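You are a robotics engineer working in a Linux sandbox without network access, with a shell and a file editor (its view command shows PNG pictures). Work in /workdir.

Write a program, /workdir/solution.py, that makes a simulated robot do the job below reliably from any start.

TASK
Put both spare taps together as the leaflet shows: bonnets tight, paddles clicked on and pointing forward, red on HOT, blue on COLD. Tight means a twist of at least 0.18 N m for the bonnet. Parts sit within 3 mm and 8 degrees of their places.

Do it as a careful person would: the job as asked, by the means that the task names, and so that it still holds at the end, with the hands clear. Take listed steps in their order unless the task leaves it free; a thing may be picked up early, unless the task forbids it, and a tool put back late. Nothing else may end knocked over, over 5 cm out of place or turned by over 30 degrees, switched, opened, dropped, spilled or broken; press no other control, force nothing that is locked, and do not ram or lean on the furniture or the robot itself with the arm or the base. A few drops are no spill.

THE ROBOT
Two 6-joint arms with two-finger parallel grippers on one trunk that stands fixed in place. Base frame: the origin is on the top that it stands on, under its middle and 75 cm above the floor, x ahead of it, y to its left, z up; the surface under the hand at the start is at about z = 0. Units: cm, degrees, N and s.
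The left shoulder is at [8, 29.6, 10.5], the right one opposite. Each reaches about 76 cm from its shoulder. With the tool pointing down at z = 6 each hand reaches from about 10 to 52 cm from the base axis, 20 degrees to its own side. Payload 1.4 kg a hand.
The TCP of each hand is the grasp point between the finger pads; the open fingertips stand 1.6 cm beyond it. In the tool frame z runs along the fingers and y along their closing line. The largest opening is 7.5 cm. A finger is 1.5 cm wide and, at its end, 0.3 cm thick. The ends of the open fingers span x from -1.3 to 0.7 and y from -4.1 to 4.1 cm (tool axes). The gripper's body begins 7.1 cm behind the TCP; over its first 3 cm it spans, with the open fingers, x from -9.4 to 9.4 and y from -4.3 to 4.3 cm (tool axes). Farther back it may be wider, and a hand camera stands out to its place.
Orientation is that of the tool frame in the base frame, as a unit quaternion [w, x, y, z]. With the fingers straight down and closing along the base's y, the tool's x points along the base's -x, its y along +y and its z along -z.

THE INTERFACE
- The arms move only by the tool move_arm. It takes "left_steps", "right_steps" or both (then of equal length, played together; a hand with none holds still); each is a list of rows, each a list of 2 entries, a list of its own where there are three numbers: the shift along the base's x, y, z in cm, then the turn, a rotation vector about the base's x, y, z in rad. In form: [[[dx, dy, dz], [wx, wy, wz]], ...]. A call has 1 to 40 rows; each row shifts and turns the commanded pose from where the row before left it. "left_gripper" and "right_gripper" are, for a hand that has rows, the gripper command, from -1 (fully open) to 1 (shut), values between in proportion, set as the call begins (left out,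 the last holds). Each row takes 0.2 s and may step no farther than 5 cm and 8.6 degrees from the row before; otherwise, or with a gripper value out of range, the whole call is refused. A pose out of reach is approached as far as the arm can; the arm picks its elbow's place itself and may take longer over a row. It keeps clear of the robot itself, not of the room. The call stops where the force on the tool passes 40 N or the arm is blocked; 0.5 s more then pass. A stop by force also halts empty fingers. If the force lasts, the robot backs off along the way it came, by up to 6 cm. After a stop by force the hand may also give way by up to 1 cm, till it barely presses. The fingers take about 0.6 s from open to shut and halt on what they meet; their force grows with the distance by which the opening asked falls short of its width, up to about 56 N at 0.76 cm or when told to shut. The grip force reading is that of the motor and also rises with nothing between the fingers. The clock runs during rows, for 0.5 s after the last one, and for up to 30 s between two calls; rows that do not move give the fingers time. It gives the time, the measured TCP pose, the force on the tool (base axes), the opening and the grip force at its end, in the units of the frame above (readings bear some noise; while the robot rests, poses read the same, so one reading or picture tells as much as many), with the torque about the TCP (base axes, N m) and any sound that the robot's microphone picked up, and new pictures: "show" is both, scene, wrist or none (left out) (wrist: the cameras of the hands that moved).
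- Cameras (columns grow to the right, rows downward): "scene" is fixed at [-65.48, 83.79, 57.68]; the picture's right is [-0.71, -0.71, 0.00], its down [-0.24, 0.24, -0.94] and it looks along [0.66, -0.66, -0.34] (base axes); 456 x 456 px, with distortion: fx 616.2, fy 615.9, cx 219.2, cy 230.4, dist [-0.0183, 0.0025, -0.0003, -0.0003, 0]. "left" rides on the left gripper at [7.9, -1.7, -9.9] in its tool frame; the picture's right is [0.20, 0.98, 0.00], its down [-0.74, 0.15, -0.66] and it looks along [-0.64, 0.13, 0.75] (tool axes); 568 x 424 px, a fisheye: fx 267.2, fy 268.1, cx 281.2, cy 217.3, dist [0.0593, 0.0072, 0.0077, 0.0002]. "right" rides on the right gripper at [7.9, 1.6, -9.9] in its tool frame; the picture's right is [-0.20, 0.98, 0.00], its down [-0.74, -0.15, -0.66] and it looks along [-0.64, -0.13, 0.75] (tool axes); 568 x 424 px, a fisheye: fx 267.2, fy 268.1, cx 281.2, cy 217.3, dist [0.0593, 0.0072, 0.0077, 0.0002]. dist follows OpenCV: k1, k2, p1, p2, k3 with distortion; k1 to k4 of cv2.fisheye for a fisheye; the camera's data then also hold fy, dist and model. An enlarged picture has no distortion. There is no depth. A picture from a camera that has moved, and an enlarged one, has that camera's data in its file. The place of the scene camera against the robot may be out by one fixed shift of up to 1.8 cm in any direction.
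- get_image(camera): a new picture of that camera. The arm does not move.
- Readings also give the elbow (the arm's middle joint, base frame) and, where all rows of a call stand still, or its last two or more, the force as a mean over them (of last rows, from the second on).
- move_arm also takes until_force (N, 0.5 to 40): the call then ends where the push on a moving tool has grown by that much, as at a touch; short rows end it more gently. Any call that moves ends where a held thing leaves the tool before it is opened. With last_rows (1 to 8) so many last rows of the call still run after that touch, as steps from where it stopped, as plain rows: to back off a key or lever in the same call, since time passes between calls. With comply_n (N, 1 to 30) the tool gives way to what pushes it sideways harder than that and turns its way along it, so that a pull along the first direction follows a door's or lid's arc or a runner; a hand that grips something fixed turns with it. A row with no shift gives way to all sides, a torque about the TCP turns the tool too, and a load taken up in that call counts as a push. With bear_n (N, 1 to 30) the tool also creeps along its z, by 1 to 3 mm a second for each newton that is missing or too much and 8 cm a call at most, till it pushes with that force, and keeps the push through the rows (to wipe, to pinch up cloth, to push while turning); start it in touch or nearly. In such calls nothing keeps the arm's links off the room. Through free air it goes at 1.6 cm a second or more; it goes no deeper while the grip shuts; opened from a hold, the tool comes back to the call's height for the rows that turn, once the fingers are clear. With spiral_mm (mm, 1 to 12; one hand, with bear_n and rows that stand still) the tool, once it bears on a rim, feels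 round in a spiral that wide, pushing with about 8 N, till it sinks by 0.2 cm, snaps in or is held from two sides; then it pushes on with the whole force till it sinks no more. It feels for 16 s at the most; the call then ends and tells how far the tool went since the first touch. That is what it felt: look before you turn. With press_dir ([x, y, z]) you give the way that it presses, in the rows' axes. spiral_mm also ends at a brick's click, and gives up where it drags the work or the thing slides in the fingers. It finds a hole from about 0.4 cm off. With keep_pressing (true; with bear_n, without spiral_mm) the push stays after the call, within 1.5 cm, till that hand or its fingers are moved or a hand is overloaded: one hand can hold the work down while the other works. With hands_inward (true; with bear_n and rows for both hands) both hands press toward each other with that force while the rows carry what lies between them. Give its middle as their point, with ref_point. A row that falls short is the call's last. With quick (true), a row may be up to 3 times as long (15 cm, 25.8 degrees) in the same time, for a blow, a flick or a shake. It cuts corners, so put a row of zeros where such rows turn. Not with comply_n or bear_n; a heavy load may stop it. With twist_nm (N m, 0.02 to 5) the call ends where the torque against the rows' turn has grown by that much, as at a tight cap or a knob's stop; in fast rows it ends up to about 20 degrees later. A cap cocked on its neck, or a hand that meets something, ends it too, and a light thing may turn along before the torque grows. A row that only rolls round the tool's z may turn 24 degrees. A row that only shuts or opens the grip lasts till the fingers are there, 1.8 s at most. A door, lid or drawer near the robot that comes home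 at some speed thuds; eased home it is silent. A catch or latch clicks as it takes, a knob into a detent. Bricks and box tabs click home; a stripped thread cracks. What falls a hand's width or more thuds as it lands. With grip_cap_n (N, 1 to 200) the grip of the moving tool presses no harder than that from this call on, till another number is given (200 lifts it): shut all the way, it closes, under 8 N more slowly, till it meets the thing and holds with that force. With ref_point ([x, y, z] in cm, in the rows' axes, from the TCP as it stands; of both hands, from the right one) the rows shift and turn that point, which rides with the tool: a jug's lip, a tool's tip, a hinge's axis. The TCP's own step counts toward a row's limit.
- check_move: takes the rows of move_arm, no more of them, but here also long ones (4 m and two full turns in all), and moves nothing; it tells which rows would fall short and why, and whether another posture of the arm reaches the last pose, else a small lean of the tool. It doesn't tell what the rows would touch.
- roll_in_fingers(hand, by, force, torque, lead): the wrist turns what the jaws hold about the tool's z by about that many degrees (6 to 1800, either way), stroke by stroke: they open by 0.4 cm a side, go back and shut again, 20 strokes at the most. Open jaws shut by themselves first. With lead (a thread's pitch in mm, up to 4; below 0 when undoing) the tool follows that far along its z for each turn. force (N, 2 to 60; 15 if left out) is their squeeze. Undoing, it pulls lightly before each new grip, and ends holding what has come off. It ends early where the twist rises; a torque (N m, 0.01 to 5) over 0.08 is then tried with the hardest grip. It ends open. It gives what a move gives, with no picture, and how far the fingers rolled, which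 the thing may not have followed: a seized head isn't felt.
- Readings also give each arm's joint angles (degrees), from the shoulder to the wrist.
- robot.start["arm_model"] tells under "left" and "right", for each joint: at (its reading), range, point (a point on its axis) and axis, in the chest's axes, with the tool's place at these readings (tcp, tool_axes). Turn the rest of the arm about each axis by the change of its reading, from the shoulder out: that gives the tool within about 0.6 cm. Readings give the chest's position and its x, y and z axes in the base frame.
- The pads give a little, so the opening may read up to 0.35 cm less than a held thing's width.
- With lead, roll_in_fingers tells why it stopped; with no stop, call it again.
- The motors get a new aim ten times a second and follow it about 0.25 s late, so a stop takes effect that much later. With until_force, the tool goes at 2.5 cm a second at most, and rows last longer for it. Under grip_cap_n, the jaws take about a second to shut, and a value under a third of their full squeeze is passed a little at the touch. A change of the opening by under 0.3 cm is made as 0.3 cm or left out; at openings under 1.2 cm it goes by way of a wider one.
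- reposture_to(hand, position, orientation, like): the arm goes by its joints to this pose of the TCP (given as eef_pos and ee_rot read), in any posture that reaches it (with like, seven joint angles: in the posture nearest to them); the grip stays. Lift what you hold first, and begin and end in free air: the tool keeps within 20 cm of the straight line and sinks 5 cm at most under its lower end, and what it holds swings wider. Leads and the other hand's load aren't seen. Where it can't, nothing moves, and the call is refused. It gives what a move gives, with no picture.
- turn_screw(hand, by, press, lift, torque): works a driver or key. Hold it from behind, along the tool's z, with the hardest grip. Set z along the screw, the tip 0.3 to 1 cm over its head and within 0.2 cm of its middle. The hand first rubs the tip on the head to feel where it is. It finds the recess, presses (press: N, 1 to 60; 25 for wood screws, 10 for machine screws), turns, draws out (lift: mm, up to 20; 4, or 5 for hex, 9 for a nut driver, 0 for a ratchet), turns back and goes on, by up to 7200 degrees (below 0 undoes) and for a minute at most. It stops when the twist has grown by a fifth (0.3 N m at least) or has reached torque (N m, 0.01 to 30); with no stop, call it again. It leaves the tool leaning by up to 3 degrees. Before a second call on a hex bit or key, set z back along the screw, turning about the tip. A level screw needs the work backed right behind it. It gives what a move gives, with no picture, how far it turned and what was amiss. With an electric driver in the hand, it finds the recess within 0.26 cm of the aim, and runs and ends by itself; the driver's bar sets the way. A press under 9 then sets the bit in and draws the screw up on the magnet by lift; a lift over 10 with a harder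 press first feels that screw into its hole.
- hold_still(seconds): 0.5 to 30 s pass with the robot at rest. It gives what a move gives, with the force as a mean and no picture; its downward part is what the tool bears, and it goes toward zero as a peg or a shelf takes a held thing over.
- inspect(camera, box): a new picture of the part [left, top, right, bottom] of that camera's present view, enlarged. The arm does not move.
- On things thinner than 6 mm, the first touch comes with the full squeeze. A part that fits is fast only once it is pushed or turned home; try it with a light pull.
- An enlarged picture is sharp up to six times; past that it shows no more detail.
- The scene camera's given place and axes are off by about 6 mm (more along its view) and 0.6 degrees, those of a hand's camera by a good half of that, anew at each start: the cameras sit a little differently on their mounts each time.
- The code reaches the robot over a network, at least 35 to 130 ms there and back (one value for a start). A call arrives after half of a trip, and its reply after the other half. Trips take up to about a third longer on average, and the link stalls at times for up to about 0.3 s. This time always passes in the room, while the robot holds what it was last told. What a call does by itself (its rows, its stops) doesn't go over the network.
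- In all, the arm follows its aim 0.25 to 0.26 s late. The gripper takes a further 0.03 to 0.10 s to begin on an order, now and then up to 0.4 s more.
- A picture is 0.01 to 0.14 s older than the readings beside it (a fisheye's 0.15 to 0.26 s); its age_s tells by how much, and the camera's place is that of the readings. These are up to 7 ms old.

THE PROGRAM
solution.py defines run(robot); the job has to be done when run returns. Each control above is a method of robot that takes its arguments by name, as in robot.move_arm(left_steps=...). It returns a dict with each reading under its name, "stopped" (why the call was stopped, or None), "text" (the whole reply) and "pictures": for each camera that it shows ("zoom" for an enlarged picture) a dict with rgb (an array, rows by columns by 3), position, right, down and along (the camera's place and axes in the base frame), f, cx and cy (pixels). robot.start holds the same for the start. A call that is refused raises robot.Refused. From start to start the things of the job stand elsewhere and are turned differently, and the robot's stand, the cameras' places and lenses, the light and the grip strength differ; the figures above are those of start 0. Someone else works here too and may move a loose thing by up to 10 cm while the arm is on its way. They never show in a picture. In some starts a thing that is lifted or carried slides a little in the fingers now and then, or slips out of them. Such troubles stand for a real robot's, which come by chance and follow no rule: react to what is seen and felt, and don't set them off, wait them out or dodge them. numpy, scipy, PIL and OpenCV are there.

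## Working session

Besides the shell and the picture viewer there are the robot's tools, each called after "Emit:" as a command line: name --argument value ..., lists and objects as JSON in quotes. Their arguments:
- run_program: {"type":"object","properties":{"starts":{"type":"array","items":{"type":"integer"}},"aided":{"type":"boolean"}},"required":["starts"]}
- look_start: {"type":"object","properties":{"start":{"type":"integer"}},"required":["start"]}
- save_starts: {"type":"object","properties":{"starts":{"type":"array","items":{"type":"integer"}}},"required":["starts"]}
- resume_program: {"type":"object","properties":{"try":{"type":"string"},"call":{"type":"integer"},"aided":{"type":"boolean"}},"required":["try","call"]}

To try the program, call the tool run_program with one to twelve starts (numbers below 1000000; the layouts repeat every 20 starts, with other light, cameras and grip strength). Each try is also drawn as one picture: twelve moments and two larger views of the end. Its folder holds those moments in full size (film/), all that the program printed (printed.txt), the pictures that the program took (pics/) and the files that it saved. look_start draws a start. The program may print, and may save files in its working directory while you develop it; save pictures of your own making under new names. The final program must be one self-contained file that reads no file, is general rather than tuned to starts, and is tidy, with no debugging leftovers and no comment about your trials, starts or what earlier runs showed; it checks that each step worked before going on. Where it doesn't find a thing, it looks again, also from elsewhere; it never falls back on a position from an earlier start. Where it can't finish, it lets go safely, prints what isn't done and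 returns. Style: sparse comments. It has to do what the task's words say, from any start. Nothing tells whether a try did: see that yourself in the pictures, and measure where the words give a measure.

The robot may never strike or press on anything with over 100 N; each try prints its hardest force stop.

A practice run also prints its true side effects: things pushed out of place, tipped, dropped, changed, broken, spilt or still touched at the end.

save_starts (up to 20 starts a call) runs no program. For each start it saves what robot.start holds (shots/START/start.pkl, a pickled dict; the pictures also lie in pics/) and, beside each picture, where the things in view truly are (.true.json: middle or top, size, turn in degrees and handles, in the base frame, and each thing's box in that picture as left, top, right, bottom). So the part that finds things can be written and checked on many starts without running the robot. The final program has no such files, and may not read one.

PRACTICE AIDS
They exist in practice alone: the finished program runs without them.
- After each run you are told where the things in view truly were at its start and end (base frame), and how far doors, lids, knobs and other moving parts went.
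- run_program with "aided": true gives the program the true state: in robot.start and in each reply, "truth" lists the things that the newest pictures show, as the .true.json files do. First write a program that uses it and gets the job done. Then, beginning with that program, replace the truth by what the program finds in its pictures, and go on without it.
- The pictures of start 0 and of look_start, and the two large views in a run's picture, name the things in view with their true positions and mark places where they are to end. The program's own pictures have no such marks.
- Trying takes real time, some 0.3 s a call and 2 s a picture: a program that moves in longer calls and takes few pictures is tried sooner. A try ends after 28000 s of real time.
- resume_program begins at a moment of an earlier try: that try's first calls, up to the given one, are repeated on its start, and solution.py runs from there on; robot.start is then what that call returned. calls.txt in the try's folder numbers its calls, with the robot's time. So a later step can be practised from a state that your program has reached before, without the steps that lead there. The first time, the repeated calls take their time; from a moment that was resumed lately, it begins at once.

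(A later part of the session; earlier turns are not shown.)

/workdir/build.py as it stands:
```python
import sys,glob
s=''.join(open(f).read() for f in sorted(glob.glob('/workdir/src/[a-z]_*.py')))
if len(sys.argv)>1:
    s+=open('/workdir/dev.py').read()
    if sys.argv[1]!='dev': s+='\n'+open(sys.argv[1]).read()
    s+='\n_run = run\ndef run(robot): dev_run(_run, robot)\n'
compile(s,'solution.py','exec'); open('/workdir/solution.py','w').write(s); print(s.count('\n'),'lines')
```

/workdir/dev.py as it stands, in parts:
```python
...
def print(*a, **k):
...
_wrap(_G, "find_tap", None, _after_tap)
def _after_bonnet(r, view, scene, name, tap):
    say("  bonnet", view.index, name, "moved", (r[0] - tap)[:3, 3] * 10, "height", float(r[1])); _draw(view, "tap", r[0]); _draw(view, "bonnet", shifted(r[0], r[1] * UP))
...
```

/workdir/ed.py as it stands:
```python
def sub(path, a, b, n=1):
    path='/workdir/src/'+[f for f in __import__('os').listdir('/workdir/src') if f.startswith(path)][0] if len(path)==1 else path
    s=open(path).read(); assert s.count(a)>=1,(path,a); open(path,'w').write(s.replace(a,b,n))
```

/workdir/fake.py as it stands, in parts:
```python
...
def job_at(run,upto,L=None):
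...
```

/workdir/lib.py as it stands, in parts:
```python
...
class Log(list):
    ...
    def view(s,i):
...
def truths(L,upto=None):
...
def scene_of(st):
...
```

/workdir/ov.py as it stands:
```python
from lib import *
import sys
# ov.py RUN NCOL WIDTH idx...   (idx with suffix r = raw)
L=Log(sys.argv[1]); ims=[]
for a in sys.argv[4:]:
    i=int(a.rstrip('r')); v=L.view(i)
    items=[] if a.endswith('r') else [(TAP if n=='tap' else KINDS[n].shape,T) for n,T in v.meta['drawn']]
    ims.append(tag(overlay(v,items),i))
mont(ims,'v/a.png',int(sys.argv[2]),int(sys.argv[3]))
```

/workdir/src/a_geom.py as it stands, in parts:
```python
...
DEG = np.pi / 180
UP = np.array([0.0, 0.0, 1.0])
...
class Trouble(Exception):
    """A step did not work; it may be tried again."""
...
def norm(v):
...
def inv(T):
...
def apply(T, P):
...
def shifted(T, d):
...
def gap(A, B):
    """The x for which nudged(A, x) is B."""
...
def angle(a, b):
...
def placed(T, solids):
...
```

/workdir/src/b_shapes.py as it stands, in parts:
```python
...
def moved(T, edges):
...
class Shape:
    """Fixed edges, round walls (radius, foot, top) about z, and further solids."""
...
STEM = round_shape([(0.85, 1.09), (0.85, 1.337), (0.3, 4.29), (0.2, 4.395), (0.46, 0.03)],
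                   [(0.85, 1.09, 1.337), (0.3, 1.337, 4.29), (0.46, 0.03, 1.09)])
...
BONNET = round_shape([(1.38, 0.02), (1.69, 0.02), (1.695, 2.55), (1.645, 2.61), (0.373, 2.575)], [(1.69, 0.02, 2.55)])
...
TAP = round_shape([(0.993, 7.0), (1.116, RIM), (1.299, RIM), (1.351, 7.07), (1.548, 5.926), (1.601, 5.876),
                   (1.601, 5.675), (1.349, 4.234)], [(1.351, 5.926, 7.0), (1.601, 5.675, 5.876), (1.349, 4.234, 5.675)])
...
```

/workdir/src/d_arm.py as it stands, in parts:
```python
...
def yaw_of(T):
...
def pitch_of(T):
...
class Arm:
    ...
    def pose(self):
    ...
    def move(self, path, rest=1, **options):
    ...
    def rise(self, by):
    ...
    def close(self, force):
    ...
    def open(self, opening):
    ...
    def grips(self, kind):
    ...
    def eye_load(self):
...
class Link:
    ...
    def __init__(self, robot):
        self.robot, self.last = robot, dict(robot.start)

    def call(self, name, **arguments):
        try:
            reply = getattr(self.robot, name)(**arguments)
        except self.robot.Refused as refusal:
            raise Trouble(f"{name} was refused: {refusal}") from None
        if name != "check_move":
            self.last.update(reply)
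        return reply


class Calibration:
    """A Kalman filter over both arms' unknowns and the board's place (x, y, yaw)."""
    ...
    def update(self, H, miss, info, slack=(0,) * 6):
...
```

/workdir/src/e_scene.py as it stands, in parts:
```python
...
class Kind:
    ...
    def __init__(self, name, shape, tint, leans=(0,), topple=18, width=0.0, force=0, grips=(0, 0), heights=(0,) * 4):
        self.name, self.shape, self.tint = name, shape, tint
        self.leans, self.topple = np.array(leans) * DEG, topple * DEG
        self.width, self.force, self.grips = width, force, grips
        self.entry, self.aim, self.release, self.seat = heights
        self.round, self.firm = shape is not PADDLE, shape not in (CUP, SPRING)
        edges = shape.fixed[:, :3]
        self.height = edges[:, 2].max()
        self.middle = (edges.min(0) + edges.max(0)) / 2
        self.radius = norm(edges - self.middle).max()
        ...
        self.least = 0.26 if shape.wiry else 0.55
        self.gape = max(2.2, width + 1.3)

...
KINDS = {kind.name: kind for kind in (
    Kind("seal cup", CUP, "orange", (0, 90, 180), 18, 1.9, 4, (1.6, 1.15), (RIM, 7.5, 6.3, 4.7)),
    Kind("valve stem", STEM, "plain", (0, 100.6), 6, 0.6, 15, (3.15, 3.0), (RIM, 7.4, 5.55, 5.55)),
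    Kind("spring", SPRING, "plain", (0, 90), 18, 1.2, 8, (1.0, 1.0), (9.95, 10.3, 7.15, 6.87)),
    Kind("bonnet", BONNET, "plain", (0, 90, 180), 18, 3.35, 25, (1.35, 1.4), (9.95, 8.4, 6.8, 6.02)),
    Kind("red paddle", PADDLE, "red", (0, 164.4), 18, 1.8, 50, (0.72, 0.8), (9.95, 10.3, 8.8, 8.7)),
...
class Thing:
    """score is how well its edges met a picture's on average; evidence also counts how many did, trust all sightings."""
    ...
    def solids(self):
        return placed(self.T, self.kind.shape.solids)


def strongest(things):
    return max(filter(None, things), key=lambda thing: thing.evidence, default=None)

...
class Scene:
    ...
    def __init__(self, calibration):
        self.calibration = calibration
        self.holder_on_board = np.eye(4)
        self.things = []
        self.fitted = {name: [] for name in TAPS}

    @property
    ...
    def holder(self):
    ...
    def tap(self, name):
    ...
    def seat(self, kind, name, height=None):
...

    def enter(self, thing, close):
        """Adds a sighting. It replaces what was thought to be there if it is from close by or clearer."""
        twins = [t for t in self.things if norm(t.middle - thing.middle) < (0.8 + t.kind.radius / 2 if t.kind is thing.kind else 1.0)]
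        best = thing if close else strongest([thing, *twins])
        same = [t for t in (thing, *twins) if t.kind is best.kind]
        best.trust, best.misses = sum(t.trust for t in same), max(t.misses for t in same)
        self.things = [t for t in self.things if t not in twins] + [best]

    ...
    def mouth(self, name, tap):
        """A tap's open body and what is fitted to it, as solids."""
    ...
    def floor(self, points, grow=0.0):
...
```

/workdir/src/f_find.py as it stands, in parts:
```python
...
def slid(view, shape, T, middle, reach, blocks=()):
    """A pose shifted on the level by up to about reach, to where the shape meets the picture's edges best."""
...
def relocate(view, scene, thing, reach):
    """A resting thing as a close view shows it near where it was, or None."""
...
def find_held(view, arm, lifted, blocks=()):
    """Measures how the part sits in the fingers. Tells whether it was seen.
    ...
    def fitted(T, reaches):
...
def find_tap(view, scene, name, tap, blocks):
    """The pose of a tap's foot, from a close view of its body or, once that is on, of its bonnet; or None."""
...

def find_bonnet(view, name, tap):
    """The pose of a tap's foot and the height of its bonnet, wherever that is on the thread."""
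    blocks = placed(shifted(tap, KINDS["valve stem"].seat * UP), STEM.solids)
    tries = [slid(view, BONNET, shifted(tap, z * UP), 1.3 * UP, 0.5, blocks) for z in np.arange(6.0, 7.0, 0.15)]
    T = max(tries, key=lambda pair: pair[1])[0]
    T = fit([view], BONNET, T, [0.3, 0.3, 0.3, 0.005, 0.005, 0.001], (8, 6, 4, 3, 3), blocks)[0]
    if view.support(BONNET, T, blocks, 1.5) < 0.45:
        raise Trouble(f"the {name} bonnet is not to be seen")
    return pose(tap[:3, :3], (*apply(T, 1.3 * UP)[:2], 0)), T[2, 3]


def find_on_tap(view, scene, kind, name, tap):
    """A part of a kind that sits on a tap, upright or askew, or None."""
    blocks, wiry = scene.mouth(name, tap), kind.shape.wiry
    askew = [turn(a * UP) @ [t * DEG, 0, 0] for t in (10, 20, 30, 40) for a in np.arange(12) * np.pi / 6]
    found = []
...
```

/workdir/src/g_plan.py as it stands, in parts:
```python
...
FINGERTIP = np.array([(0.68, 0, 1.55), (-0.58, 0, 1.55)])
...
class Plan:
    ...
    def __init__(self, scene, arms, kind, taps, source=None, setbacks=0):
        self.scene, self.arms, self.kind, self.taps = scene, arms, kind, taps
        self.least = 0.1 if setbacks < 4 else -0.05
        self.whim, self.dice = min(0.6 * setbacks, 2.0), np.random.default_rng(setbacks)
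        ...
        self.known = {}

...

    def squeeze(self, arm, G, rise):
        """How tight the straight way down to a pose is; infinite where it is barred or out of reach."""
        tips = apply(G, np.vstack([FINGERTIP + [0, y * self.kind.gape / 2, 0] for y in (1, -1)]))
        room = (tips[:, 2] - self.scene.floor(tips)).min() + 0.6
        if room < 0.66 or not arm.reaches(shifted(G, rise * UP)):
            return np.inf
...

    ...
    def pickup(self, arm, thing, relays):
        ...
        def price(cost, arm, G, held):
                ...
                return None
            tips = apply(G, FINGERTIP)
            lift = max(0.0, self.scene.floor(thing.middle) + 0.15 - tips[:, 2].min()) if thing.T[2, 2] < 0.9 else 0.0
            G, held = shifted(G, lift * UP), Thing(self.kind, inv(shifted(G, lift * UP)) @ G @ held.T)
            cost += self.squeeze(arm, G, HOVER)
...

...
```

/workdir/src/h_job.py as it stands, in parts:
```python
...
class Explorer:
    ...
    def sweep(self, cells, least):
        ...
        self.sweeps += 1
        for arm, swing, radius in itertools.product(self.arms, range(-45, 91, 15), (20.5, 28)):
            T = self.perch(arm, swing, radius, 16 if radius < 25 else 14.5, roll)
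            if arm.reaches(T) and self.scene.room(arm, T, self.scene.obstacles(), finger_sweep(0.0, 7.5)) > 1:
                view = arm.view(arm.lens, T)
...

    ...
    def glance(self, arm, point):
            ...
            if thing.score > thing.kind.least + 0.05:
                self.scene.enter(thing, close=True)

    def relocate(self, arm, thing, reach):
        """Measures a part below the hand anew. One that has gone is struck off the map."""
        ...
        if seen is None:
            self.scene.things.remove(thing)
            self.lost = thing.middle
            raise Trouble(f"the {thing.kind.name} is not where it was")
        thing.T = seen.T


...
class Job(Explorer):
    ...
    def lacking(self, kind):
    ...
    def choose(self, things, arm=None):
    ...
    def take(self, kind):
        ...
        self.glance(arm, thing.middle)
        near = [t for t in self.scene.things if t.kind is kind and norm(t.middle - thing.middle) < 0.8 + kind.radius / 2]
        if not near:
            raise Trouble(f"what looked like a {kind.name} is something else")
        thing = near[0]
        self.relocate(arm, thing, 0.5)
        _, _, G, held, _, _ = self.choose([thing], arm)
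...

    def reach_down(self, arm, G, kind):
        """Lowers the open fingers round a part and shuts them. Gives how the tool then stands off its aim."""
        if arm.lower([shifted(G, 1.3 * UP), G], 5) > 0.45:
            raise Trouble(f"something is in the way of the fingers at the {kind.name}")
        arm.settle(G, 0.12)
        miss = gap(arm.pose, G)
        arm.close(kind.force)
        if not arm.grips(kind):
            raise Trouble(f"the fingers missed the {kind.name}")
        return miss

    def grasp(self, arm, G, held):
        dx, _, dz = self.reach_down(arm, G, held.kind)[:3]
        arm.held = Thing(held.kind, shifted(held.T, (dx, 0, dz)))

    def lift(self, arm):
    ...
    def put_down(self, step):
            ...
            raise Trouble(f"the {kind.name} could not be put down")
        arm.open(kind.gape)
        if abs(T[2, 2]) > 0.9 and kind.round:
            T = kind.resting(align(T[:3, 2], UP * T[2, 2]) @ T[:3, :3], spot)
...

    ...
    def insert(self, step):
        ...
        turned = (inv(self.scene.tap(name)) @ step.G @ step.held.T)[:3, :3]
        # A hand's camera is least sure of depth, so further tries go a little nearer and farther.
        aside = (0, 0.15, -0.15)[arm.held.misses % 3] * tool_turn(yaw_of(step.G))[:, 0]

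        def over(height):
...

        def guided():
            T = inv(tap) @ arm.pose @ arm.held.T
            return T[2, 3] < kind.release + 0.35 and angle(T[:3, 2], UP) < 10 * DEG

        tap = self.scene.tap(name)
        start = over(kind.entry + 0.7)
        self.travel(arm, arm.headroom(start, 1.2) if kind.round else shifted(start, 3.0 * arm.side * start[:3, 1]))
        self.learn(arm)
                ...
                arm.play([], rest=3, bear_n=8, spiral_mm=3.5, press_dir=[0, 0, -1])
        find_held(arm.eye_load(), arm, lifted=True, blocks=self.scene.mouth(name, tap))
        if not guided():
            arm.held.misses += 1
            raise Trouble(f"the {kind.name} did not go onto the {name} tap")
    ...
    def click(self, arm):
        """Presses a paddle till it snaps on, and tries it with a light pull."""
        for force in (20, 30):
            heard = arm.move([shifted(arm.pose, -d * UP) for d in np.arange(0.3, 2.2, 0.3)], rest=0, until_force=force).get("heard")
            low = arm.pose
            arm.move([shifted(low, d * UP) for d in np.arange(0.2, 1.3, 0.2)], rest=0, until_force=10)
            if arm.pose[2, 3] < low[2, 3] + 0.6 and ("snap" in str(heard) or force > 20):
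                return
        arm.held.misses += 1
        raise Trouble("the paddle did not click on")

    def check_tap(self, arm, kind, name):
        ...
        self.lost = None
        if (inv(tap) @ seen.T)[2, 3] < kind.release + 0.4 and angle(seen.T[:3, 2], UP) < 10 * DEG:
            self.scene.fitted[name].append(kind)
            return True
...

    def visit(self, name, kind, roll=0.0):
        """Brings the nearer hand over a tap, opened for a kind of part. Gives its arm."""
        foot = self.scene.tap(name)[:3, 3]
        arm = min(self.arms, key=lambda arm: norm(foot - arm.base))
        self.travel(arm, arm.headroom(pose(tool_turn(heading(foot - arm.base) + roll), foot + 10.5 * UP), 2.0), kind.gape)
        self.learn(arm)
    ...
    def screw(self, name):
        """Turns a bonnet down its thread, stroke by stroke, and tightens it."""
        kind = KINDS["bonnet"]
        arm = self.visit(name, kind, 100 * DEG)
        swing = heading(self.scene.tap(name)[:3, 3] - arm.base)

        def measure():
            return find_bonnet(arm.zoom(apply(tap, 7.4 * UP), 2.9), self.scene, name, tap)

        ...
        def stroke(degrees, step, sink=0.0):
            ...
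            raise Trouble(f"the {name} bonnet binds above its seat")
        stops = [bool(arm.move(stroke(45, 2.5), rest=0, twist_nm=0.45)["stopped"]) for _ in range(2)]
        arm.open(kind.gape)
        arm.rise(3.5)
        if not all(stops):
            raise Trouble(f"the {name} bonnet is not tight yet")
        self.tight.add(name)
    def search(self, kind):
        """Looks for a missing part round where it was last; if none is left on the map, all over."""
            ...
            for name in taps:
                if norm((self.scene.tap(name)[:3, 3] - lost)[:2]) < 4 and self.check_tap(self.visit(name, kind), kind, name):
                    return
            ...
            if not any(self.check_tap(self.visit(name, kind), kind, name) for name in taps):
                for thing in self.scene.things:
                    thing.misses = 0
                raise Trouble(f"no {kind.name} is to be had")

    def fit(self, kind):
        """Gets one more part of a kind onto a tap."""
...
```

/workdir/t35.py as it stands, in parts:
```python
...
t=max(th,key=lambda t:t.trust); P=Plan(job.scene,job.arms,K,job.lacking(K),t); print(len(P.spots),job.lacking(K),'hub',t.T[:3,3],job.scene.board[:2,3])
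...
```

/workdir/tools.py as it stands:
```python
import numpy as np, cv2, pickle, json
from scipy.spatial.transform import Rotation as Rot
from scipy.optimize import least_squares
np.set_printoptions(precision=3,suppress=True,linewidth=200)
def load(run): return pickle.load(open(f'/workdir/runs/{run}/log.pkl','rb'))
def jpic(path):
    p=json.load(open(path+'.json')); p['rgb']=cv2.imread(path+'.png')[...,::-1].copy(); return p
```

```bash
cd /workdir && python3 - <<'E'
from ed import sub
sub('h','''    def reach_down(self, arm, G, kind):
        """Lowers the open fingers round a part and shuts them. Gives how the tool then stands off its aim."""
        if arm.lower''','''    def grasp(self, arm, G, held):
        """Lowers the open fingers round a part and shuts them."""
        kind = held.kind
        if arm.lower''')
sub('h','''        miss = gap(arm.pose, G)
        arm.close(kind.force)
        if not arm.grips(kind):
            raise Trouble(f"the fingers missed the {kind.name}")
        return miss

    def grasp(self, arm, G, held):
        dx, _, dz = self.reach_down(arm, G, held.kind)[:3]
        arm.held = Thing(held.kind, shifted(held.T, (dx, 0, dz)))
''','''        arm.close(kind.force)
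        if not arm.grips(kind):
            raise Trouble(f"the fingers missed the {kind.name}")
        arm.held = Thing(kind, shifted(held.T, gap(arm.pose, G)[:3] * [1, 0, 1]))
''')
sub('e','18, 1.9, 4, (1.6, 1.15)','18, 1.9, 8, (1.6, 1.15)')
sub('e','max(2.2, width + 1.3)','max(2.2, width + 1.1)')
sub('h','''        aside = (0, 0.15, -0.15)[arm.held.misses % 3] * tool_turn''','''        aside = (0, 0.15, -0.15)[arm.held.misses % 3 * kind.shape.wiry] * tool_turn''')
sub('h',"# A hand's camera is least sure of depth, so further tries go a little nearer and farther.","# The camera is unsure of a spring's distance, so further tries go a little nearer and farther.")
sub('h','''            return T[2, 3] < kind.release + 0.35 and angle(T[:3, 2], UP) < 10 * DEG''','''            return T[2, 3] < kind.release + (0.35 if kind.firm else 0.5) and angle(T[:3, 2], UP) < 9 * DEG''')
sub('h','''        find_held(arm.eye_load(), arm, lifted=True, blocks=self.scene.mouth(name, tap))
        if not guided():
''','''        if not (find_held(arm.eye_load(), arm, lifted=True, blocks=self.scene.mouth(name, tap)) and guided()):
''')
sub('h','''        """Presses a paddle till it snaps on, and tries it with a light pull."""
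        for force in (20, 30):
            heard = arm.move([shifted(arm.pose, -d * UP) for d in np.arange(0.3, 2.2, 0.3)], rest=0, until_force=force).get("heard")
            low = arm.pose
            arm.move([shifted(low, d * UP) for d in np.arange(0.2, 1.3, 0.2)], rest=0, until_force=10)
            if arm.pose[2, 3] < low[2, 3] + 0.6 and ("snap" in str(heard) or force > 20):
                return
''','''        """Presses a paddle till it is heard to snap on."""
        for force in (20, 26, 32):
            arm.move([shifted(arm.pose, -d * UP) for d in np.arange(0.3, 2.5, 0.3)], rest=0, until_force=force)
            if self.link.snapped:
                return
''')
sub('h','''        tap = self.scene.tap(name)
        start = over(kind.entry + 0.7)
''','''        tap, self.link.snapped = self.scene.tap(name), False
        start = over(kind.entry + 0.7)
''')
sub('h','''        if (inv(tap) @ seen.T)[2, 3] < kind.release + 0.4 and angle(seen.T[:3, 2], UP) < 10 * DEG:
''','''        seated = (inv(tap) @ seen.T)[2, 3] < kind.release + 0.4 and angle(seen.T[:3, 2], UP) < 10 * DEG
        if seated and (kind.round or self.link.snapped):
''')
sub('d','''        self.robot, self.last = robot, dict(robot.start)
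''','''        self.robot, self.last = robot, dict(robot.start)
        self.snapped = False  # whether a paddle has been heard to snap on and not to pop off again
''')
sub('d','''            self.last.update(reply)
''','''            self.last.update(reply)
        heard = str(reply.get("heard"))
        if "snap" in heard or "pop" in heard:
            self.snapped = "pop" not in heard
''')
sub('h','2.9), self.scene, name, tap)','2.9), name, tap)')
sub('dev.py','def _after_bonnet(r, view, scene, name, tap)','def _after_bonnet(r, view, name, tap)')
sub('g','''            tips = apply(G, FINGERTIP)
            lift = max(0.0, self.scene.floor(thing.middle) + 0.15 - tips[:, 2].min()) if thing.T[2, 2] < 0.9 else 0.0
''','''            lift = np.clip(0.15 - self.tip_height(G), 0, 0.55)
''')
sub('g','''        tips = apply(G, np.vstack([FINGERTIP + [0, y * self.kind.gape / 2, 0] for y in (1, -1)]))
        room = (tips[:, 2] - self.scene.floor(tips)).min() + 0.6
''','''        room = self.tip_height(G) + 0.6
''')
sub('g','''    def squeeze(self, arm, G, rise):''','''    def tip_height(self, G):
        tips = apply(G, np.vstack([FINGERTIP + [0, y * self.kind.gape / 2, 0] for y in (1, -1)]))
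        return (tips[:, 2] - self.scene.floor(tips)).min()

    def squeeze(self, arm, G, rise):''')
sub('g','self.least = 0.1 if setbacks < 4 else -0.05','self.least = 0.0 if setbacks < 4 else -0.15')
sub('e','''        self.things = []
''','''        self.things = []
        self.ghosts = []  # sightings that a closer look did not bear out
''')
sub('e','''    def enter(self, thing, close):
        """Adds a sighting. It replaces what was thought to be there if it is from close by or clearer."""
        twins = [t for t in self.things if norm(t.middle - thing.middle) < (0.8 + t.kind.radius / 2 if t.kind is thing.kind else 1.0)]
''','''    def enter(self, thing, close):
        """Adds a sighting. It replaces what was thought to be there if it is from close by or clearer."""
        if thing.score < thing.kind.least + 0.15 and any(map(thing.same, self.ghosts)):
            return
        twins = [t for t in self.things if thing.same(t) or norm(t.middle - thing.middle) < 1.0]
''')
sub('e','''        return placed(self.T, self.kind.shape.solids)
''','''        return placed(self.T, self.kind.shape.solids)

    def same(self, other):
        return self.kind is other.kind and norm(self.middle - other.middle) < 0.8 + self.kind.radius / 2
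''')
sub('h','''                self.scene.enter(thing, close=True)

''','''                former = [relocate(view, self.scene, t, 0.6) for t in self.scene.things if t.same(thing)]
                self.scene.enter(strongest([thing, *former]), close=True)

''')
sub('h','''            self.scene.things.remove(thing)
            self.lost = thing.middle
''','''            self.scene.things.remove(thing)
            self.scene.ghosts.append(thing)
            self.lost = thing.middle
''')
sub('h','''        near = [t for t in self.scene.things if t.kind is kind and norm(t.middle - thing.middle) < 0.8 + kind.radius / 2]
        if not near:
            raise Trouble(f"what looked like a {kind.name} is something else")
        thing = near[0]
''','''        thing = next(filter(thing.same, self.scene.things), None)
        if thing is None:
            raise Trouble(f"what looked like a {kind.name} is something else")
''')
sub('h','''                for thing in self.scene.things:
                    thing.misses = 0
''','''                self.scene.ghosts = []
                for thing in self.scene.things:
                    thing.misses = 0
''')
sub('h','''        for arm, swing, radius in itertools.product(self.arms, range(-45, 91, 15), (20.5, 28)):
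            T = self.perch(arm, swing, radius, 16 if radius < 25 else 14.5, roll)
''','''        perches = [(swing, 20.5, 16) for swing in range(-45, 91, 15)] + [(swing, 28, 14.5) for swing in range(-45, 76, 15)]
        for arm, perch in itertools.product(self.arms, perches):
            T = self.perch(arm, *perch, roll)
''')
sub('h','''        stops = [bool(arm.move(stroke(45, 2.5), rest=0, twist_nm=0.45)["stopped"]) for _ in range(2)]
        arm.open(kind.gape)
        arm.rise(3.5)
        if not all(stops):
''','''        stops = []
        while len(stops) < 3 and sum(stops) < 2:
            stops.append(bool(arm.move(stroke(45, 2.5), rest=0, twist_nm=0.45)["stopped"]))
        arm.open(gape)
        arm.rise(3.5)
        if not all(stops[-2:]):
''')
sub('h','''            arm.open(kind.gape)
            arm.move(arm.arc''','''            arm.open(gape)
            arm.move(arm.arc''')
sub('h','''        kind = KINDS["bonnet"]
        arm = self.visit(name, kind, 100 * DEG)
''','''        kind, gape = KINDS["bonnet"], 4.8
        arm = self.visit(name, gape, 100 * DEG)
''')
sub('h','''    def visit(self, name, kind, roll=0.0):
        """Brings the nearer hand over a tap, opened for a kind of part. Gives its arm."""''','''    def visit(self, name, gape, roll=0.0):
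        """Brings the nearer hand over a tap. Gives its arm."""''')
sub('h','foot + 10.5 * UP), 2.0), kind.gape)','foot + 10.5 * UP), 2.0), gape)')
sub('h','self.visit(name, kind)','self.visit(name, kind.gape)',2)
E
python3 build.py dev; for a in "019_start201 700 blue" "019_start206 480 red" "019_start206 600 blue" "019_start218 600 blue"; do echo "== $a"; timeout 300 python3 t35.py $a | cut -c1-210; done
```

```text
2128 lines
== 019_start201 700 blue
spring [15.68 21.6   0.72] 0 0 0.53
blue paddle [29.45 31.64  0.85] 4 161 0.85
22 ['COLD'] hub [31.41 30.93  0.12] [28.34  1.81]
left r 25 roll -21 pitch 3 strain 0.2 own 0.04 squeeze inf tips -0.01 hover True room -1.33 spares True fit None q [ -1.55   8.54 119.64  50.34  86.12 -20.11]
left r 25 roll -21 pitch 18 strain 0.2 own 0.04 squeeze inf tips -0.13 hover True room 0.42 spares True fit 2.7 q [ -5.31  -4.48 132.97  36.4   80.13 -22.2 ]
left r 26 roll -21 pitch -12 strain 0.2 own 0.04 squeeze inf tips -0.06 hover True room -5.83 spares True fit None q [  1.21  22.   106.3   64.34  90.74 -17.73]
left r 25 roll -21 pitch 33 strain 0.2 own 0.04 squeeze inf tips -0.15 hover True room 0.46 spares True fit None q [-10.4  -16.64 146.22  22.24  72.36 -23.7 ]
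left r 26 roll -21 pitch -28 strain 0.2 own 0.04 squeeze inf tips -0.08 hover False room -9.54 spares True fit None q [  3.35  36.61  92.13  79.37  94.52 -15.  ]
left r 25 roll -22 pitch 49 strain 0.2 own 0.04 squeeze inf tips -0.08 hover True room 0.43 spares True fit None q [-17.58 -27.51 160.35   5.57  61.72 -23.92]
left r 26 roll 159 pitch -3 strain inf own 0.04 squeeze inf tips 0.01 hover False room 0.43 spares False fit None q [ -9.48  -7.87 137.18  49.77  85.95 151.94]
left r 26 roll 159 pitch 12 strain inf own 0.04 squeeze inf tips -0.14 hover False room -1.92 spares False fit None q [ -4.67   4.52 123.83  64.15  92.02 156.53]
left r 25 roll 159 pitch -18 strain inf own -0.01 squeeze inf tips -0.02 hover False room 0.43 spares False fit 5.6 q [-15.75 -18.56 150.19  35.25  77.58 147.49]
left r 26 roll 159 pitch 27 strain inf own 0.04 squeeze inf tips -0.24 hover False room -3.68 spares False fit None q [ -1.07  17.8  110.3   78.67  96.27 160.97]
left r 25 roll 159 pitch -34 strain inf own -0.18 squeeze inf tips 0.05 hover False room 0.34 spares False fit None q [-23.91 -26.02 163.61  17.94  65.84 143.67]
left r 26 roll 160 pitch 43 strain inf own 0.03 squeeze inf tips -0.26 hover False room -5.83 spares False fit None q [  1.73  32.47  95.81  94.27  99.31 165.43]
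== 019_start206 480 red
red paddle [ 19.83 -30.56   1.42] 1 -179 0.9
blue paddle [26.18 28.72  0.74] 1 -90 0.83
20 ['HOT'] hub [ 21.86 -30.53   0.56] [28.54 -8.17]
right r 16 roll 2 pitch -1 strain 0.5 own 0.04 squeeze 2.6 tips 0.35 hover True room 0.13 spares False fit 1.5 q [ -1.79  -9.48 136.99  53.52  89.54  -2.3 ]
right r 16 roll 2 pitch 14 strain 0.6 own 0.04 squeeze 2.6 tips 0.24 hover True room 0.14 spares False fit 1.6 q [ -2.47 -26.92 147.32  45.65  88.8   -2.76]
right r 16 roll 2 pitch -16 strain 0.5 own 0.04 squeeze 2.4 tips 0.26 hover True room 0.17 spares True fit None q [ -1.36   6.5  126.77  62.75  90.03  -1.92]
right r 16 roll 2 pitch 29 strain 0.6 own 0.04 squeeze 2.7 tips 0.21 hover True room 0.11 spares False fit None q [ -3.66 -46.85 157.4   40.55  87.55  -3.4 ]
right r 16 roll 2 pitch -32 strain 0.5 own 0.04 squeeze inf tips 0.25 hover True room -1.07 spares True fit None q [ -1.05  22.44 116.3   73.27  90.4   -1.58]
right r 15 roll 3 pitch 45 strain 0.6 own 0.04 squeeze 2.8 tips 0.25 hover True room 0.09 spares False fit None q [ -6.4  -73.46 167.01  41.7   84.77  -4.54]
right r 16 roll -178 pitch 1 strain inf own 0.04 squeeze inf tips 0.35 hover False room 0.17 spares False fit None q [ -3.42 -32.65 150.63  63.07  89.57 176.08]
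right r 16 roll -178 pitch 16 strain inf own 0.04 squeeze inf tips 0.16 hover False room 0.19 spares False fit None q [ -2.34 -14.67 140.24  70.44  90.3  177.13]
right r 16 roll -178 pitch -14 strain inf own -0.01 squeeze inf tips 0.33 hover False room 0.14 spares False fit None q [ -5.53 -53.53 160.56  59.11  88.06 174.27]
right r 16 roll -178 pitch 31 strain inf own 0.04 squeeze inf tips 0.07 hover False room 0.21 spares False fit None q [ -1.71   1.69 129.86  79.46  90.71 177.85]
right r 16 roll -178 pitch -30 strain inf own -0.18 squeeze inf tips 0.38 hover False room 0.11 spares False fit None q [-11.77 -82.01 169.59  63.08  83.48 169.58]
right r 17 roll -178 pitch 47 strain inf own 0.03 squeeze inf tips 0.07 hover False room 0.23 spares False fit None q [ -1.28  17.99 119.1   89.92  90.96 178.42]
== 019_start206 600 blue
spring [11.29 40.98  0.6 ] 90 0 0.35
blue paddle [26.   28.78  0.51] 2 -91 0.84
22 ['COLD'] hub [26.03 30.85 -0.26] [28.54 -8.17]
left r 20 roll 87 pitch 2 strain 0.8 own 0.04 squeeze inf tips 0.03 hover True room 2.00 spares True fit None q [-13.34  -9.42 138.5   50.3   91.49  75.9 ]
left r 20 roll 87 pitch 17 strain 0.8 own 0.04 squeeze inf tips -0.09 hover True room 2.00 spares True fit None q [ -0.29 -11.37 138.94  51.86 106.59  88.91]
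left r 20 roll 86 pitch -13 strain 0.8 own 0.04 squeeze inf tips -0.04 hover True room 2.00 spares True fit None q [-24.43  -2.18 136.29  51.45  77.79  64.19]
left r 20 roll 88 pitch 32 strain 0.8 own 0.04 squeeze inf tips -0.11 hover True room 2.00 spares True fit None q [ 12.8   -7.05 137.46  56.67 120.88 104.07]
left r 20 roll 86 pitch -29 strain 0.7 own 0.04 squeeze inf tips -0.06 hover True room 0.88 spares True fit None q [-33.21   9.59 132.22  55.48  65.84  52.24]
left r 20 roll 89 pitch 48 strain inf own 0.04 squeeze inf tips -0.05 hover False room 0.13 spares False fit None q [ 24.6    4.05 133.67  65.97 132.58 123.31]
left r 20 roll -94 pitch -2 strain 0.8 own 0.04 squeeze inf tips 0.04 hover True room 2.00 spares True fit None q [ 10.83  -9.68 139.3   50.41  91.62 -79.92]
left r 20 roll -94 pitch 13 strain 0.8 own 0.04 squeeze inf tips -0.12 hover True room 2.00 spares True fit None q [ -2.29 -10.94 138.72  52.69  76.61 -93.13]
left r 20 roll -93 pitch -17 strain 0.8 own -0.01 squeeze inf tips 0.01 hover True room 2.00 spares True fit 6.7 q [ 22.19  -2.86 138.05  50.8  105.51 -67.71]
left r 20 roll -95 pitch 28 strain 0.8 own 0.04 squeeze inf tips -0.22 hover True room 2.00 spares True fit None q [ -15.18   -6.07  136.27   58.01   62.71 -107.99]
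left r 20 roll -93 pitch -33 strain 0.8 own -0.18 squeeze inf tips 0.08 hover True room -0.10 spares True fit None q [ 31.26   8.91 134.79  54.09 117.78 -54.99]
left r 20 roll -95 pitch 44 strain inf own 0.03 squeeze inf tips -0.23 hover False room 1.14 spares False fit None q [ -26.61    5.02  131.69   67.34   51.48 -125.98]
== 019_start218 600 blue
blue paddle [33.12 41.9   0.96] 6 69 0.75
22 ['COLD'] hub [32.35 39.93  0.34] [28.81 11.31]
left r 28 roll -132 pitch 6 strain inf own 0.04 squeeze inf tips 0.06 hover False room 0.07 spares False fit 1.0 q [ -16.26    4.92  122.78   56.49   85.94 -127.38]
left r 28 roll -132 pitch 21 strain inf own 0.04 squeeze inf tips -0.04 hover False room 0.15 spares False fit 1.1 q [ -23.4    14.26  112.03   69.15   75.92 -136.18]
left r 28 roll -132 pitch -9 strain inf own 0.04 squeeze inf tips 0.06 hover False room 0.11 spares False fit None q [  -7.86   -1.24  132.35   45.16   98.49 -119.22]
left r 29 roll -132 pitch 36 strain inf own 0.04 squeeze inf tips -0.05 hover False room 0.10 spares False fit None q [ -29.04   25.76  100.43   83.15   68.54 -145.46]
left r 28 roll -131 pitch -25 strain 2.8 own 0.04 squeeze inf tips 0.03 hover True room 0.10 spares True fit None q [   1.63   -3.    140.92   33.99  113.99 -111.31]
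left r 29 roll -133 pitch 52 strain inf own 0.04 squeeze inf tips 0.03 hover False room 0.08 spares False fit None q [ -33.51   39.48   87.52   99.2    63.38 -155.63]
left r 28 roll 48 pitch -6 strain 0.4 own 0.04 squeeze inf tips 0.10 hover True room -0.32 spares True fit None q [-28.25  17.82 109.13  58.    86.9   40.64]
left r 28 roll 49 pitch 9 strain 0.4 own 0.04 squeeze inf tips 0.01 hover True room 0.11 spares True fit None q [-22.42   7.52 119.64  47.09  97.28  46.12]
left r 28 roll 48 pitch -21 strain 0.4 own -0.01 squeeze inf tips 0.08 hover True room -1.22 spares True fit None q [-32.61  29.47  98.06  69.92  78.53  34.76]
left r 28 roll 49 pitch 24 strain 0.4 own 0.04 squeeze inf tips -0.11 hover True room -0.03 spares True fit None q [-15.06  -0.69 129.42  37.08 109.87  51.24]
left r 28 roll 48 pitch -37 strain 0.4 own -0.18 squeeze inf tips 0.17 hover False room -1.48 spares True fit None q [-35.91  42.85  85.84  83.7   71.55  27.96]
left r 28 roll 49 pitch 40 strain 0.4 own 0.03 squeeze inf tips -0.14 hover True room -0.07 spares True fit None q [ -5.81  -5.96 138.83  26.91 125.56  56.3 ]
```

```bash
cd /workdir && cat > t39.py <<'E'
from fake import *
import time,sys
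def st(s): return f"{s.arm.name} cost {s.cost:.1f} G {s.G[:3, 3]} yaw {yaw_of(s.G) / DEG:.0f} pitch {pitch_of(s.G) / DEG:.0f} mid {s.held.middle}"
for a in sys.argv[1:]:
    run,idx,name=a.split(','); idx=int(idx)
    job=job_at(run,idx)
    for a in job.arms: a.held=None
    K=next(k for n,k in KINDS.items() if name in n); t=max((t for t in job.scene.things if t.kind is K),key=lambda t:t.trust)
    if not job.lacking(K): job.scene.fitted={n:[k for k in l if k is not K] for n,l in job.scene.fitted.items()}
    t0=time.time()
    try: print(run,name,st(job.choose([t])),round(time.time()-t0,1))
    except Trouble as e: print(run,name,e,round(time.time()-t0,1))
E
timeout 500 python3 t39.py 019_start201,700,blue 019_start206,480,red 019_start206,600,blue 019_start218,600,blue
cat > t38.py <<'E'
from lib import *
import sys,re,time
np.set_printoptions(precision=2,suppress=True,linewidth=200)
def tr(L,i):
    t=L[i][2].get('truth') or []
    if isinstance(t,dict): t=sum((v['things'] if isinstance(v,dict) else v for v in t.values()),[])
    return t
order=list(KINDS.values())
for run in sys.argv[1:]:
  L=Log(run); TR=truths(L); hy=TR['tap holder'][0]['centre']; kind=None
  for l in open(L.dir+'/trace.txt'):
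    m=re.search(r"insist fit \['(.*)'\]",l)
    if m: kind=KINDS[m[1]]
    m=re.search(r"on_tap (\d+)",l)
    if m:
        i=int(m[1]); v=L.view(i); meta=v.meta; sc=scene_of(meta['state']); name='HOT' if v.tool[1,3]>sc.holder[1,3] else 'COLD'
        tap=sc.tap(name); found=find_tap(v,sc,name,tap,placed(sc.seat(kind,name,kind.release),kind.shape.solids)); tap=found if found is not None and kind.round else tap
        t0=time.time(); s=find_on_tap(v,sc,kind,name,tap); dt=time.time()-t0
        ax=np.array([hy[0]-.215,hy[1]+5*(1 if name=='HOT' else -1),0])
        c=min((x for x in tr(L,i) if x['name']==kind.name),key=lambda x:norm((np.array(x['centre'])-ax)[:2]),default=None)
        if c and norm((np.array(c['centre'])-ax)[:2])>3: c=None
        print(run[-3:],i,kind.name[-6:],'tap' if found is not None else 'NOTAP', s and (s.middle-tap[:3,3],round(float(s.score),2),round(angle(s.T[:3,2],UP)/DEG), 'foot %.2f'%(inv(tap)@s.T)[2,3]),'true',c and (np.array(c['centre'])-ax,c['tilt']),'%.1fs'%dt,flush=True)
    m=re.search(r"bonnet (\d+) (\w+) moved .* height (.*)",l)
    if m:
        i=int(m[1]); v=L.view(i); sc=scene_of(v.meta['state']); name=m[2]; ax=np.array([hy[0]-.215,hy[1]+5*(1 if name=='HOT' else -1),0])
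        c=min((x for x in tr(L,i) if x['name']=='bonnet'),key=lambda x:norm((np.array(x['centre'])-ax)[:2]),default=None)
        try: tap,h=find_bonnet(v,name,sc.tap(name)); print('   bonnet',i,'h %.2f old %s true %.2f'%(h,m[3],c['centre'][2]-1.3),(tap[:3,3]-dict(v.meta['drawn'])['tap'][:3,3])*10)
        except Trouble as e: print('   ',i,e)
E
timeout 500 python3 t38.py 019_start200 019_start202
```

```text
019_start201 blue left cost 4.7 G [31.2  31.11  2.25] yaw -19 pitch 18 mid [2.16 0.02 0.78] 0.0
019_start206 red right cost 8.8 G [ 22.07 -30.55   2.42] yaw 1 pitch -16 mid [ 1.88 -0.    1.57] 2.3
019_start206 blue left cost 5.4 G [26.02 30.8   1.72] yaw 89 pitch 2 mid [2.05 0.   1.16] 1.5
019_start218 blue left cost 9.2 G [32.29 39.7   2.31] yaw 69 pitch 9 mid [-2.1  -0.    1.71] 2.6
200 73 al cup tap (array([-0.01, -0.02,  5.74]), 0.88, 0, 'foot 4.68') true (array([-0.09,  0.  ,  5.7 ]), 0) 0.2s
200 104 al cup tap (array([0.09, 0.22, 7.46]), 0.79, 20, 'foot 6.47') true (array([0.02, 0.2 , 7.4 ]), 21) 2.2s
200 108 al cup tap (array([0.11, 0.23, 7.42]), 0.8, 20, 'foot 6.44') true (array([0.02, 0.2 , 7.4 ]), 21) 2.1s
202 70 al cup tap (array([ 0.08, -0.03,  5.7 ]), 0.74, 0, 'foot 4.64') true (array([ 0.02, -0.1 ,  5.7 ]), 0) 0.2s
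202 138 al cup tap (array([-0.02,  0.04,  5.75]), 0.8, 0, 'foot 4.70') true (array([-0.09,  0.  ,  5.7 ]), 0) 0.2s
202 178 e stem tap (array([-0.06, -0.08,  7.93]), 0.79, 2, 'foot 5.72') true (array([ 0.02, -0.1 ,  7.7 ]), 0) 0.2s
202 224 e stem tap (array([-0.04,  0.06,  7.77]), 0.84, 2, 'foot 5.56') true (array([-0.09,  0.1 ,  7.7 ]), 0) 0.2s
202 258 spring tap (array([-0.22, -0.09,  7.77]), 0.53, 0, 'foot 7.05') true (array([-0.09,  0.  ,  7.7 ]), 0) 0.3s
202 322 spring tap (array([-0.09,  0.26,  7.74]), 0.55, 0, 'foot 7.02') true (array([0.02, 0.2 , 7.7 ]), 0) 0.3s
202 326 spring tap (array([-0.04,  0.13,  7.74]), 0.53, 0, 'foot 7.02') true (array([0.02, 0.2 , 7.7 ]), 0) 0.3s
202 348 bonnet tap (array([ 0.01, -0.01,  8.09]), 0.8, 0, 'foot 6.78') true (array([0.02, 0.  , 8.1 ]), 0) 0.4s
   bonnet 351 h 6.84 old 6.84 true 6.80 [ 0.15 -0.02 -0.05]
   bonnet 353 h 6.89 old 6.81 true 6.80 [ 0.56 -0.48 -0.16]
   bonnet 358 h 6.72 old 6.65 true 6.60 [ 0.24 -0.44 -0.23]
   bonnet 364 h 6.51 old 6.49 true 6.50 [ 0.13  0.02 -0.25]
   bonnet 371 h 6.50 old 6.38 true 6.40 [ 0.64 -0.67 -0.27]
   bonnet 378 h 6.29 old 6.20 true 6.20 [ 0.18 -0.35 -0.29]
   bonnet 384 h 6.13 old 6.08 true 6.10 [ 0.22 -0.22 -0.26]
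   bonnet 391 h 6.02 old 6.01 true 6.00 [ 0.2  -0.02 -0.24]
202 423 bonnet tap (array([ 0.04, -0.03,  8.05]), 0.75, 0, 'foot 6.74') true (array([-0.09,  0.  ,  8.1 ]), 0) 0.4s
   bonnet 427 h 6.79 old 6.79 true 6.80 [ 0.18 -0.04  0.05]
   bonnet 429 h 6.75 old 6.73 true 6.80 [ 0.24 -0.2  -0.02]
   bonnet 435 h 6.64 old 6.61 true 6.60 [ 0.42 -0.13  0.02]
   bonnet 442 h 6.69 old 6.48 true 6.50 [ 1.7  -1.51  0.09]
   bonnet 448 h 6.38 old 6.35 true 6.40 [ 0.38 -0.25  0.08]
   bonnet 454 h 6.23 old 6.24 true 6.20 [0.13 0.14 0.06]
   bonnet 460 h 6.09 old 6.08 true 6.10 [ 0.29 -0.08  0.07]
   bonnet 467 h 6.00 old 6.01 true 6.00 [ 0.09 -0.08  0.08]
202 496 paddle tap (array([-2.19,  0.16,  9.54]), 0.88, 0, 'foot 8.70') true (array([-2.18,  0.  ,  9.5 ]), 0) 0.3s
202 540 paddle tap (array([-1.94,  0.11,  9.47]), 0.79, 1, 'foot 8.60') true (array([-2.09,  0.  ,  9.5 ]), 0) 0.3s
```

```bash
cd /workdir && grep -n -A16 "def find_bonnet" old/src_019/f_find.py; grep -n "bonnet" runs/019_start2*/printed.txt | head -20; rm -f v/a.png; timeout 100 python3 ov.py 019_start202 3 440 351 353 371 442 448 467
```

```text
179:def find_bonnet(view, scene, name, tap):
180-    """The pose of a tap's foot and the height of its bonnet, wherever that is on the thread."""
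181-    blocks = placed(shifted(tap, KINDS["valve stem"].seat * UP), STEM.solids)
182-    both = [Shape([moved(pose(p=z * UP), BONNET.fixed), TAP.fixed], [(1.69, z, z + 2.55), *TAP.walls]) for z in np.arange(5.9, 7.0, 0.15)]
183-    (T, _), shape = max(((slid(view, shape, tap, 7 * UP, 0.5, blocks), shape) for shape in both), key=lambda pair: pair[0][1])
184-    bonnet = shifted(T, shape.walls[0][1] * UP)
185-    T = fit([view], TAP, T, [0.1, 0.1, 0.05, 0.003, 0.003, 0.001], (6, 4, 3, 3), placed(bonnet, BONNET.solids))[0]
186-    bonnet[:2, 3] = apply(T, 6.5 * UP)[:2]
187-    bonnet = fit([view], BONNET, bonnet, [0.03, 0.03, 0.3, 0.01, 0.01, 0.001], (8, 6, 4, 3, 3), blocks)[0]
188-    if view.support(BONNET, bonnet, blocks, 1.5) < 0.45:
189-        raise Trouble(f"the {name} bonnet is not to be seen")
190-    return pose(tap[:3, :3], (*bonnet[:2, 3], T[2, 3])), bonnet[2, 3] - T[2, 3]
191-
192-
193-def find_on_tap(view, scene, kind, name, tap):
194-    """A part of a kind that sits on a tap, upright or askew, or None."""
195-    blocks = scene.mouth(name, tap)
runs/019_start206/printed.txt:4:762s the HOT bonnet is not tight yet; trying again
runs/019_start218/printed.txt:8:656s the HOT bonnet is not tight yet; trying again
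```

View /workdir/v/a.png

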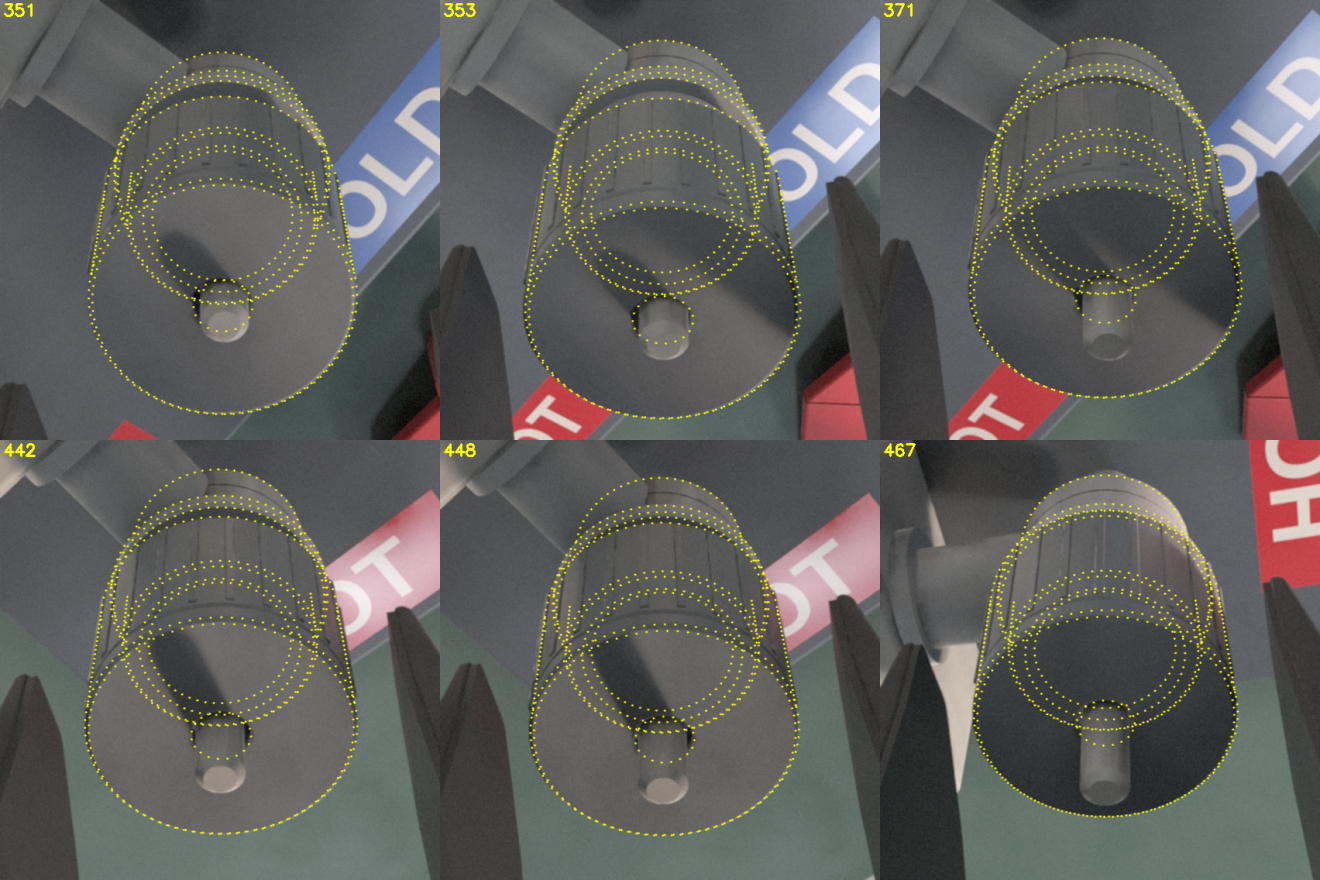

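```bash
cd /workdir && cat > t40.py <<'E'
from lib import *
import sys,re,time
np.set_printoptions(precision=1,suppress=True,linewidth=200)
def tr(L,i):
    t=L[i][2].get('truth') or []
    if isinstance(t,dict): t=sum((v['things'] if isinstance(v,dict) else v for v in t.values()),[])
    return t
E=[]
for run in sys.argv[1:]:
  L=Log(run); TR=truths(L); hy=TR['tap holder'][0]['centre']; tap=None
  for l in open(L.dir+'/trace.txt'):
    if 'insist' in l: tap=None
    m=re.search(r"bonnet (\d+) (\w+) moved .* height (.*)",l)
    if m:
        i=int(m[1]); v=L.view(i); sc=scene_of(v.meta['state']); name=m[2]; ax=np.array([hy[0]-.215,hy[1]+5*(1 if name=='HOT' else -1),0])
        c=min((x for x in tr(L,i) if x['name']=='bonnet'),key=lambda x:norm((np.array(x['centre'])-ax)[:2]),default=None)
        old=dict(v.meta['drawn'])['tap']
        try:
            tap,h=find_bonnet(v,name,sc.tap(name) if tap is None else tap); t=c['centre'][2]-1.3; d=(tap[:3,3]-old[:3,3])*10
            E.append((h-t,float(m[3])-t))
            if abs(h-t)>.12 or abs(float(m[3])-t)>.12 or norm(d[:2])>1: print(run[-3:],i,'h %.2f old %s true %.2f'%(h,m[3],t),d,'oldz %.2f'%old[2,3],flush=True)
        except Trouble as e: print('   ',i,e)
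print(len(E),np.mean(E,0)*10,np.std(E,0)*10)
E
timeout 550 python3 t40.py 019_start201 019_start202 019_start204 019_start206 019_start212 019_start214 019_start218
```

```text
201 480 h 6.71 old 6.49 true 6.50 [-1. -2. -0.] oldz 0.00
201 486 h 6.59 old 6.41 true 6.40 [-0.9 -1.6 -0. ] oldz 0.00
201 560 h 6.56 old 6.41 true 6.40 [ 0.9 -0.8 -0.2] oldz 0.02
202 358 h 6.72 old 6.65 true 6.60 [ 0.2 -0.4 -0.2] oldz 0.02
202 442 h 6.69 old 6.48 true 6.50 [ 1.7 -1.5  0.1] oldz -0.01
204 370 h 6.74 old 6.52 true 6.50 [ 1.2 -1.8 -0.2] oldz 0.02
204 456 h 6.58 old 6.41 true 6.40 [ 1.2 -1.2 -0.1] oldz 0.01
206 435 h 6.33 old 6.27 true 6.20 [ 0.5 -0.8  0.3] oldz -0.03
206 440 h 6.17 old 5.91 true 6.10 [ 2.3 -2.   0.1] oldz -0.01
212 414 h 6.77 old 6.65 true 6.60 [ 0.8 -1.   0. ] oldz -0.00
212 426 h 6.60 old 6.39 true 6.40 [ 1.4 -1.6  0.1] oldz -0.01
214 263 h 6.74 old 6.51 true 6.50 [ 1.1 -1.8 -0.1] oldz 0.01
218 529 h 6.82 old 6.64 true 6.60 [-0.5 -1.7 -0.2] oldz 0.02
218 536 h 6.68 old 6.49 true 6.50 [-0.6 -1.6 -0.2] oldz 0.02
118 [0.4 0.1] [0.7 0.4]
```

```bash
cd /workdir && python3 - <<'E'
import re
p='src/f_find.py'; s=open(p).read()
a=s.index('def find_bonnet'); b=s.index('def find_on_tap')
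s=s[:a]+'''def find_bonnet(view, name, tap):
    """The pose of a tap's foot and the height of its bonnet, wherever that is on the thread."""
    blocks, tries = placed(shifted(tap, KINDS["valve stem"].seat * UP), STEM.solids), []
    for z in np.arange(5.94, 7.0, 0.08):
        both = Shape([moved(pose(p=z * UP), BONNET.fixed), TAP.fixed], [(1.69, z, z + 2.55), *TAP.walls])
        T = slid(view, both, shifted(tap, -tap[2, 3] * UP), 7 * UP, 0.5, blocks)[0]
        T = fit([view], both, T, [0.2, 0.2, 0.03, 0.001, 0.001, 0.001], (6, 4, 3), blocks)[0]
        tries.append((view.support(both, T, blocks, 1.5), z, T))
    support, z, T = max(tries, key=lambda found: found[0])
    if support < 0.45:
        raise Trouble(f"the {name} bonnet is not to be seen")
    return T, z


'''+s[b:]
open(p,'w').write(s)
E
time timeout 550 python3 t40.py 019_start201 019_start202 019_start204 019_start206 019_start212 019_start214 019_start218
```

```text
206 440 h 6.10 old 5.91 true 6.10 [ 1.6 -1.3  0.3] oldz -0.01
118 [0.  0.1] [0.4 0.4]
real	1m30.942s
user	1m29.523s
sys	0m1.564s
```

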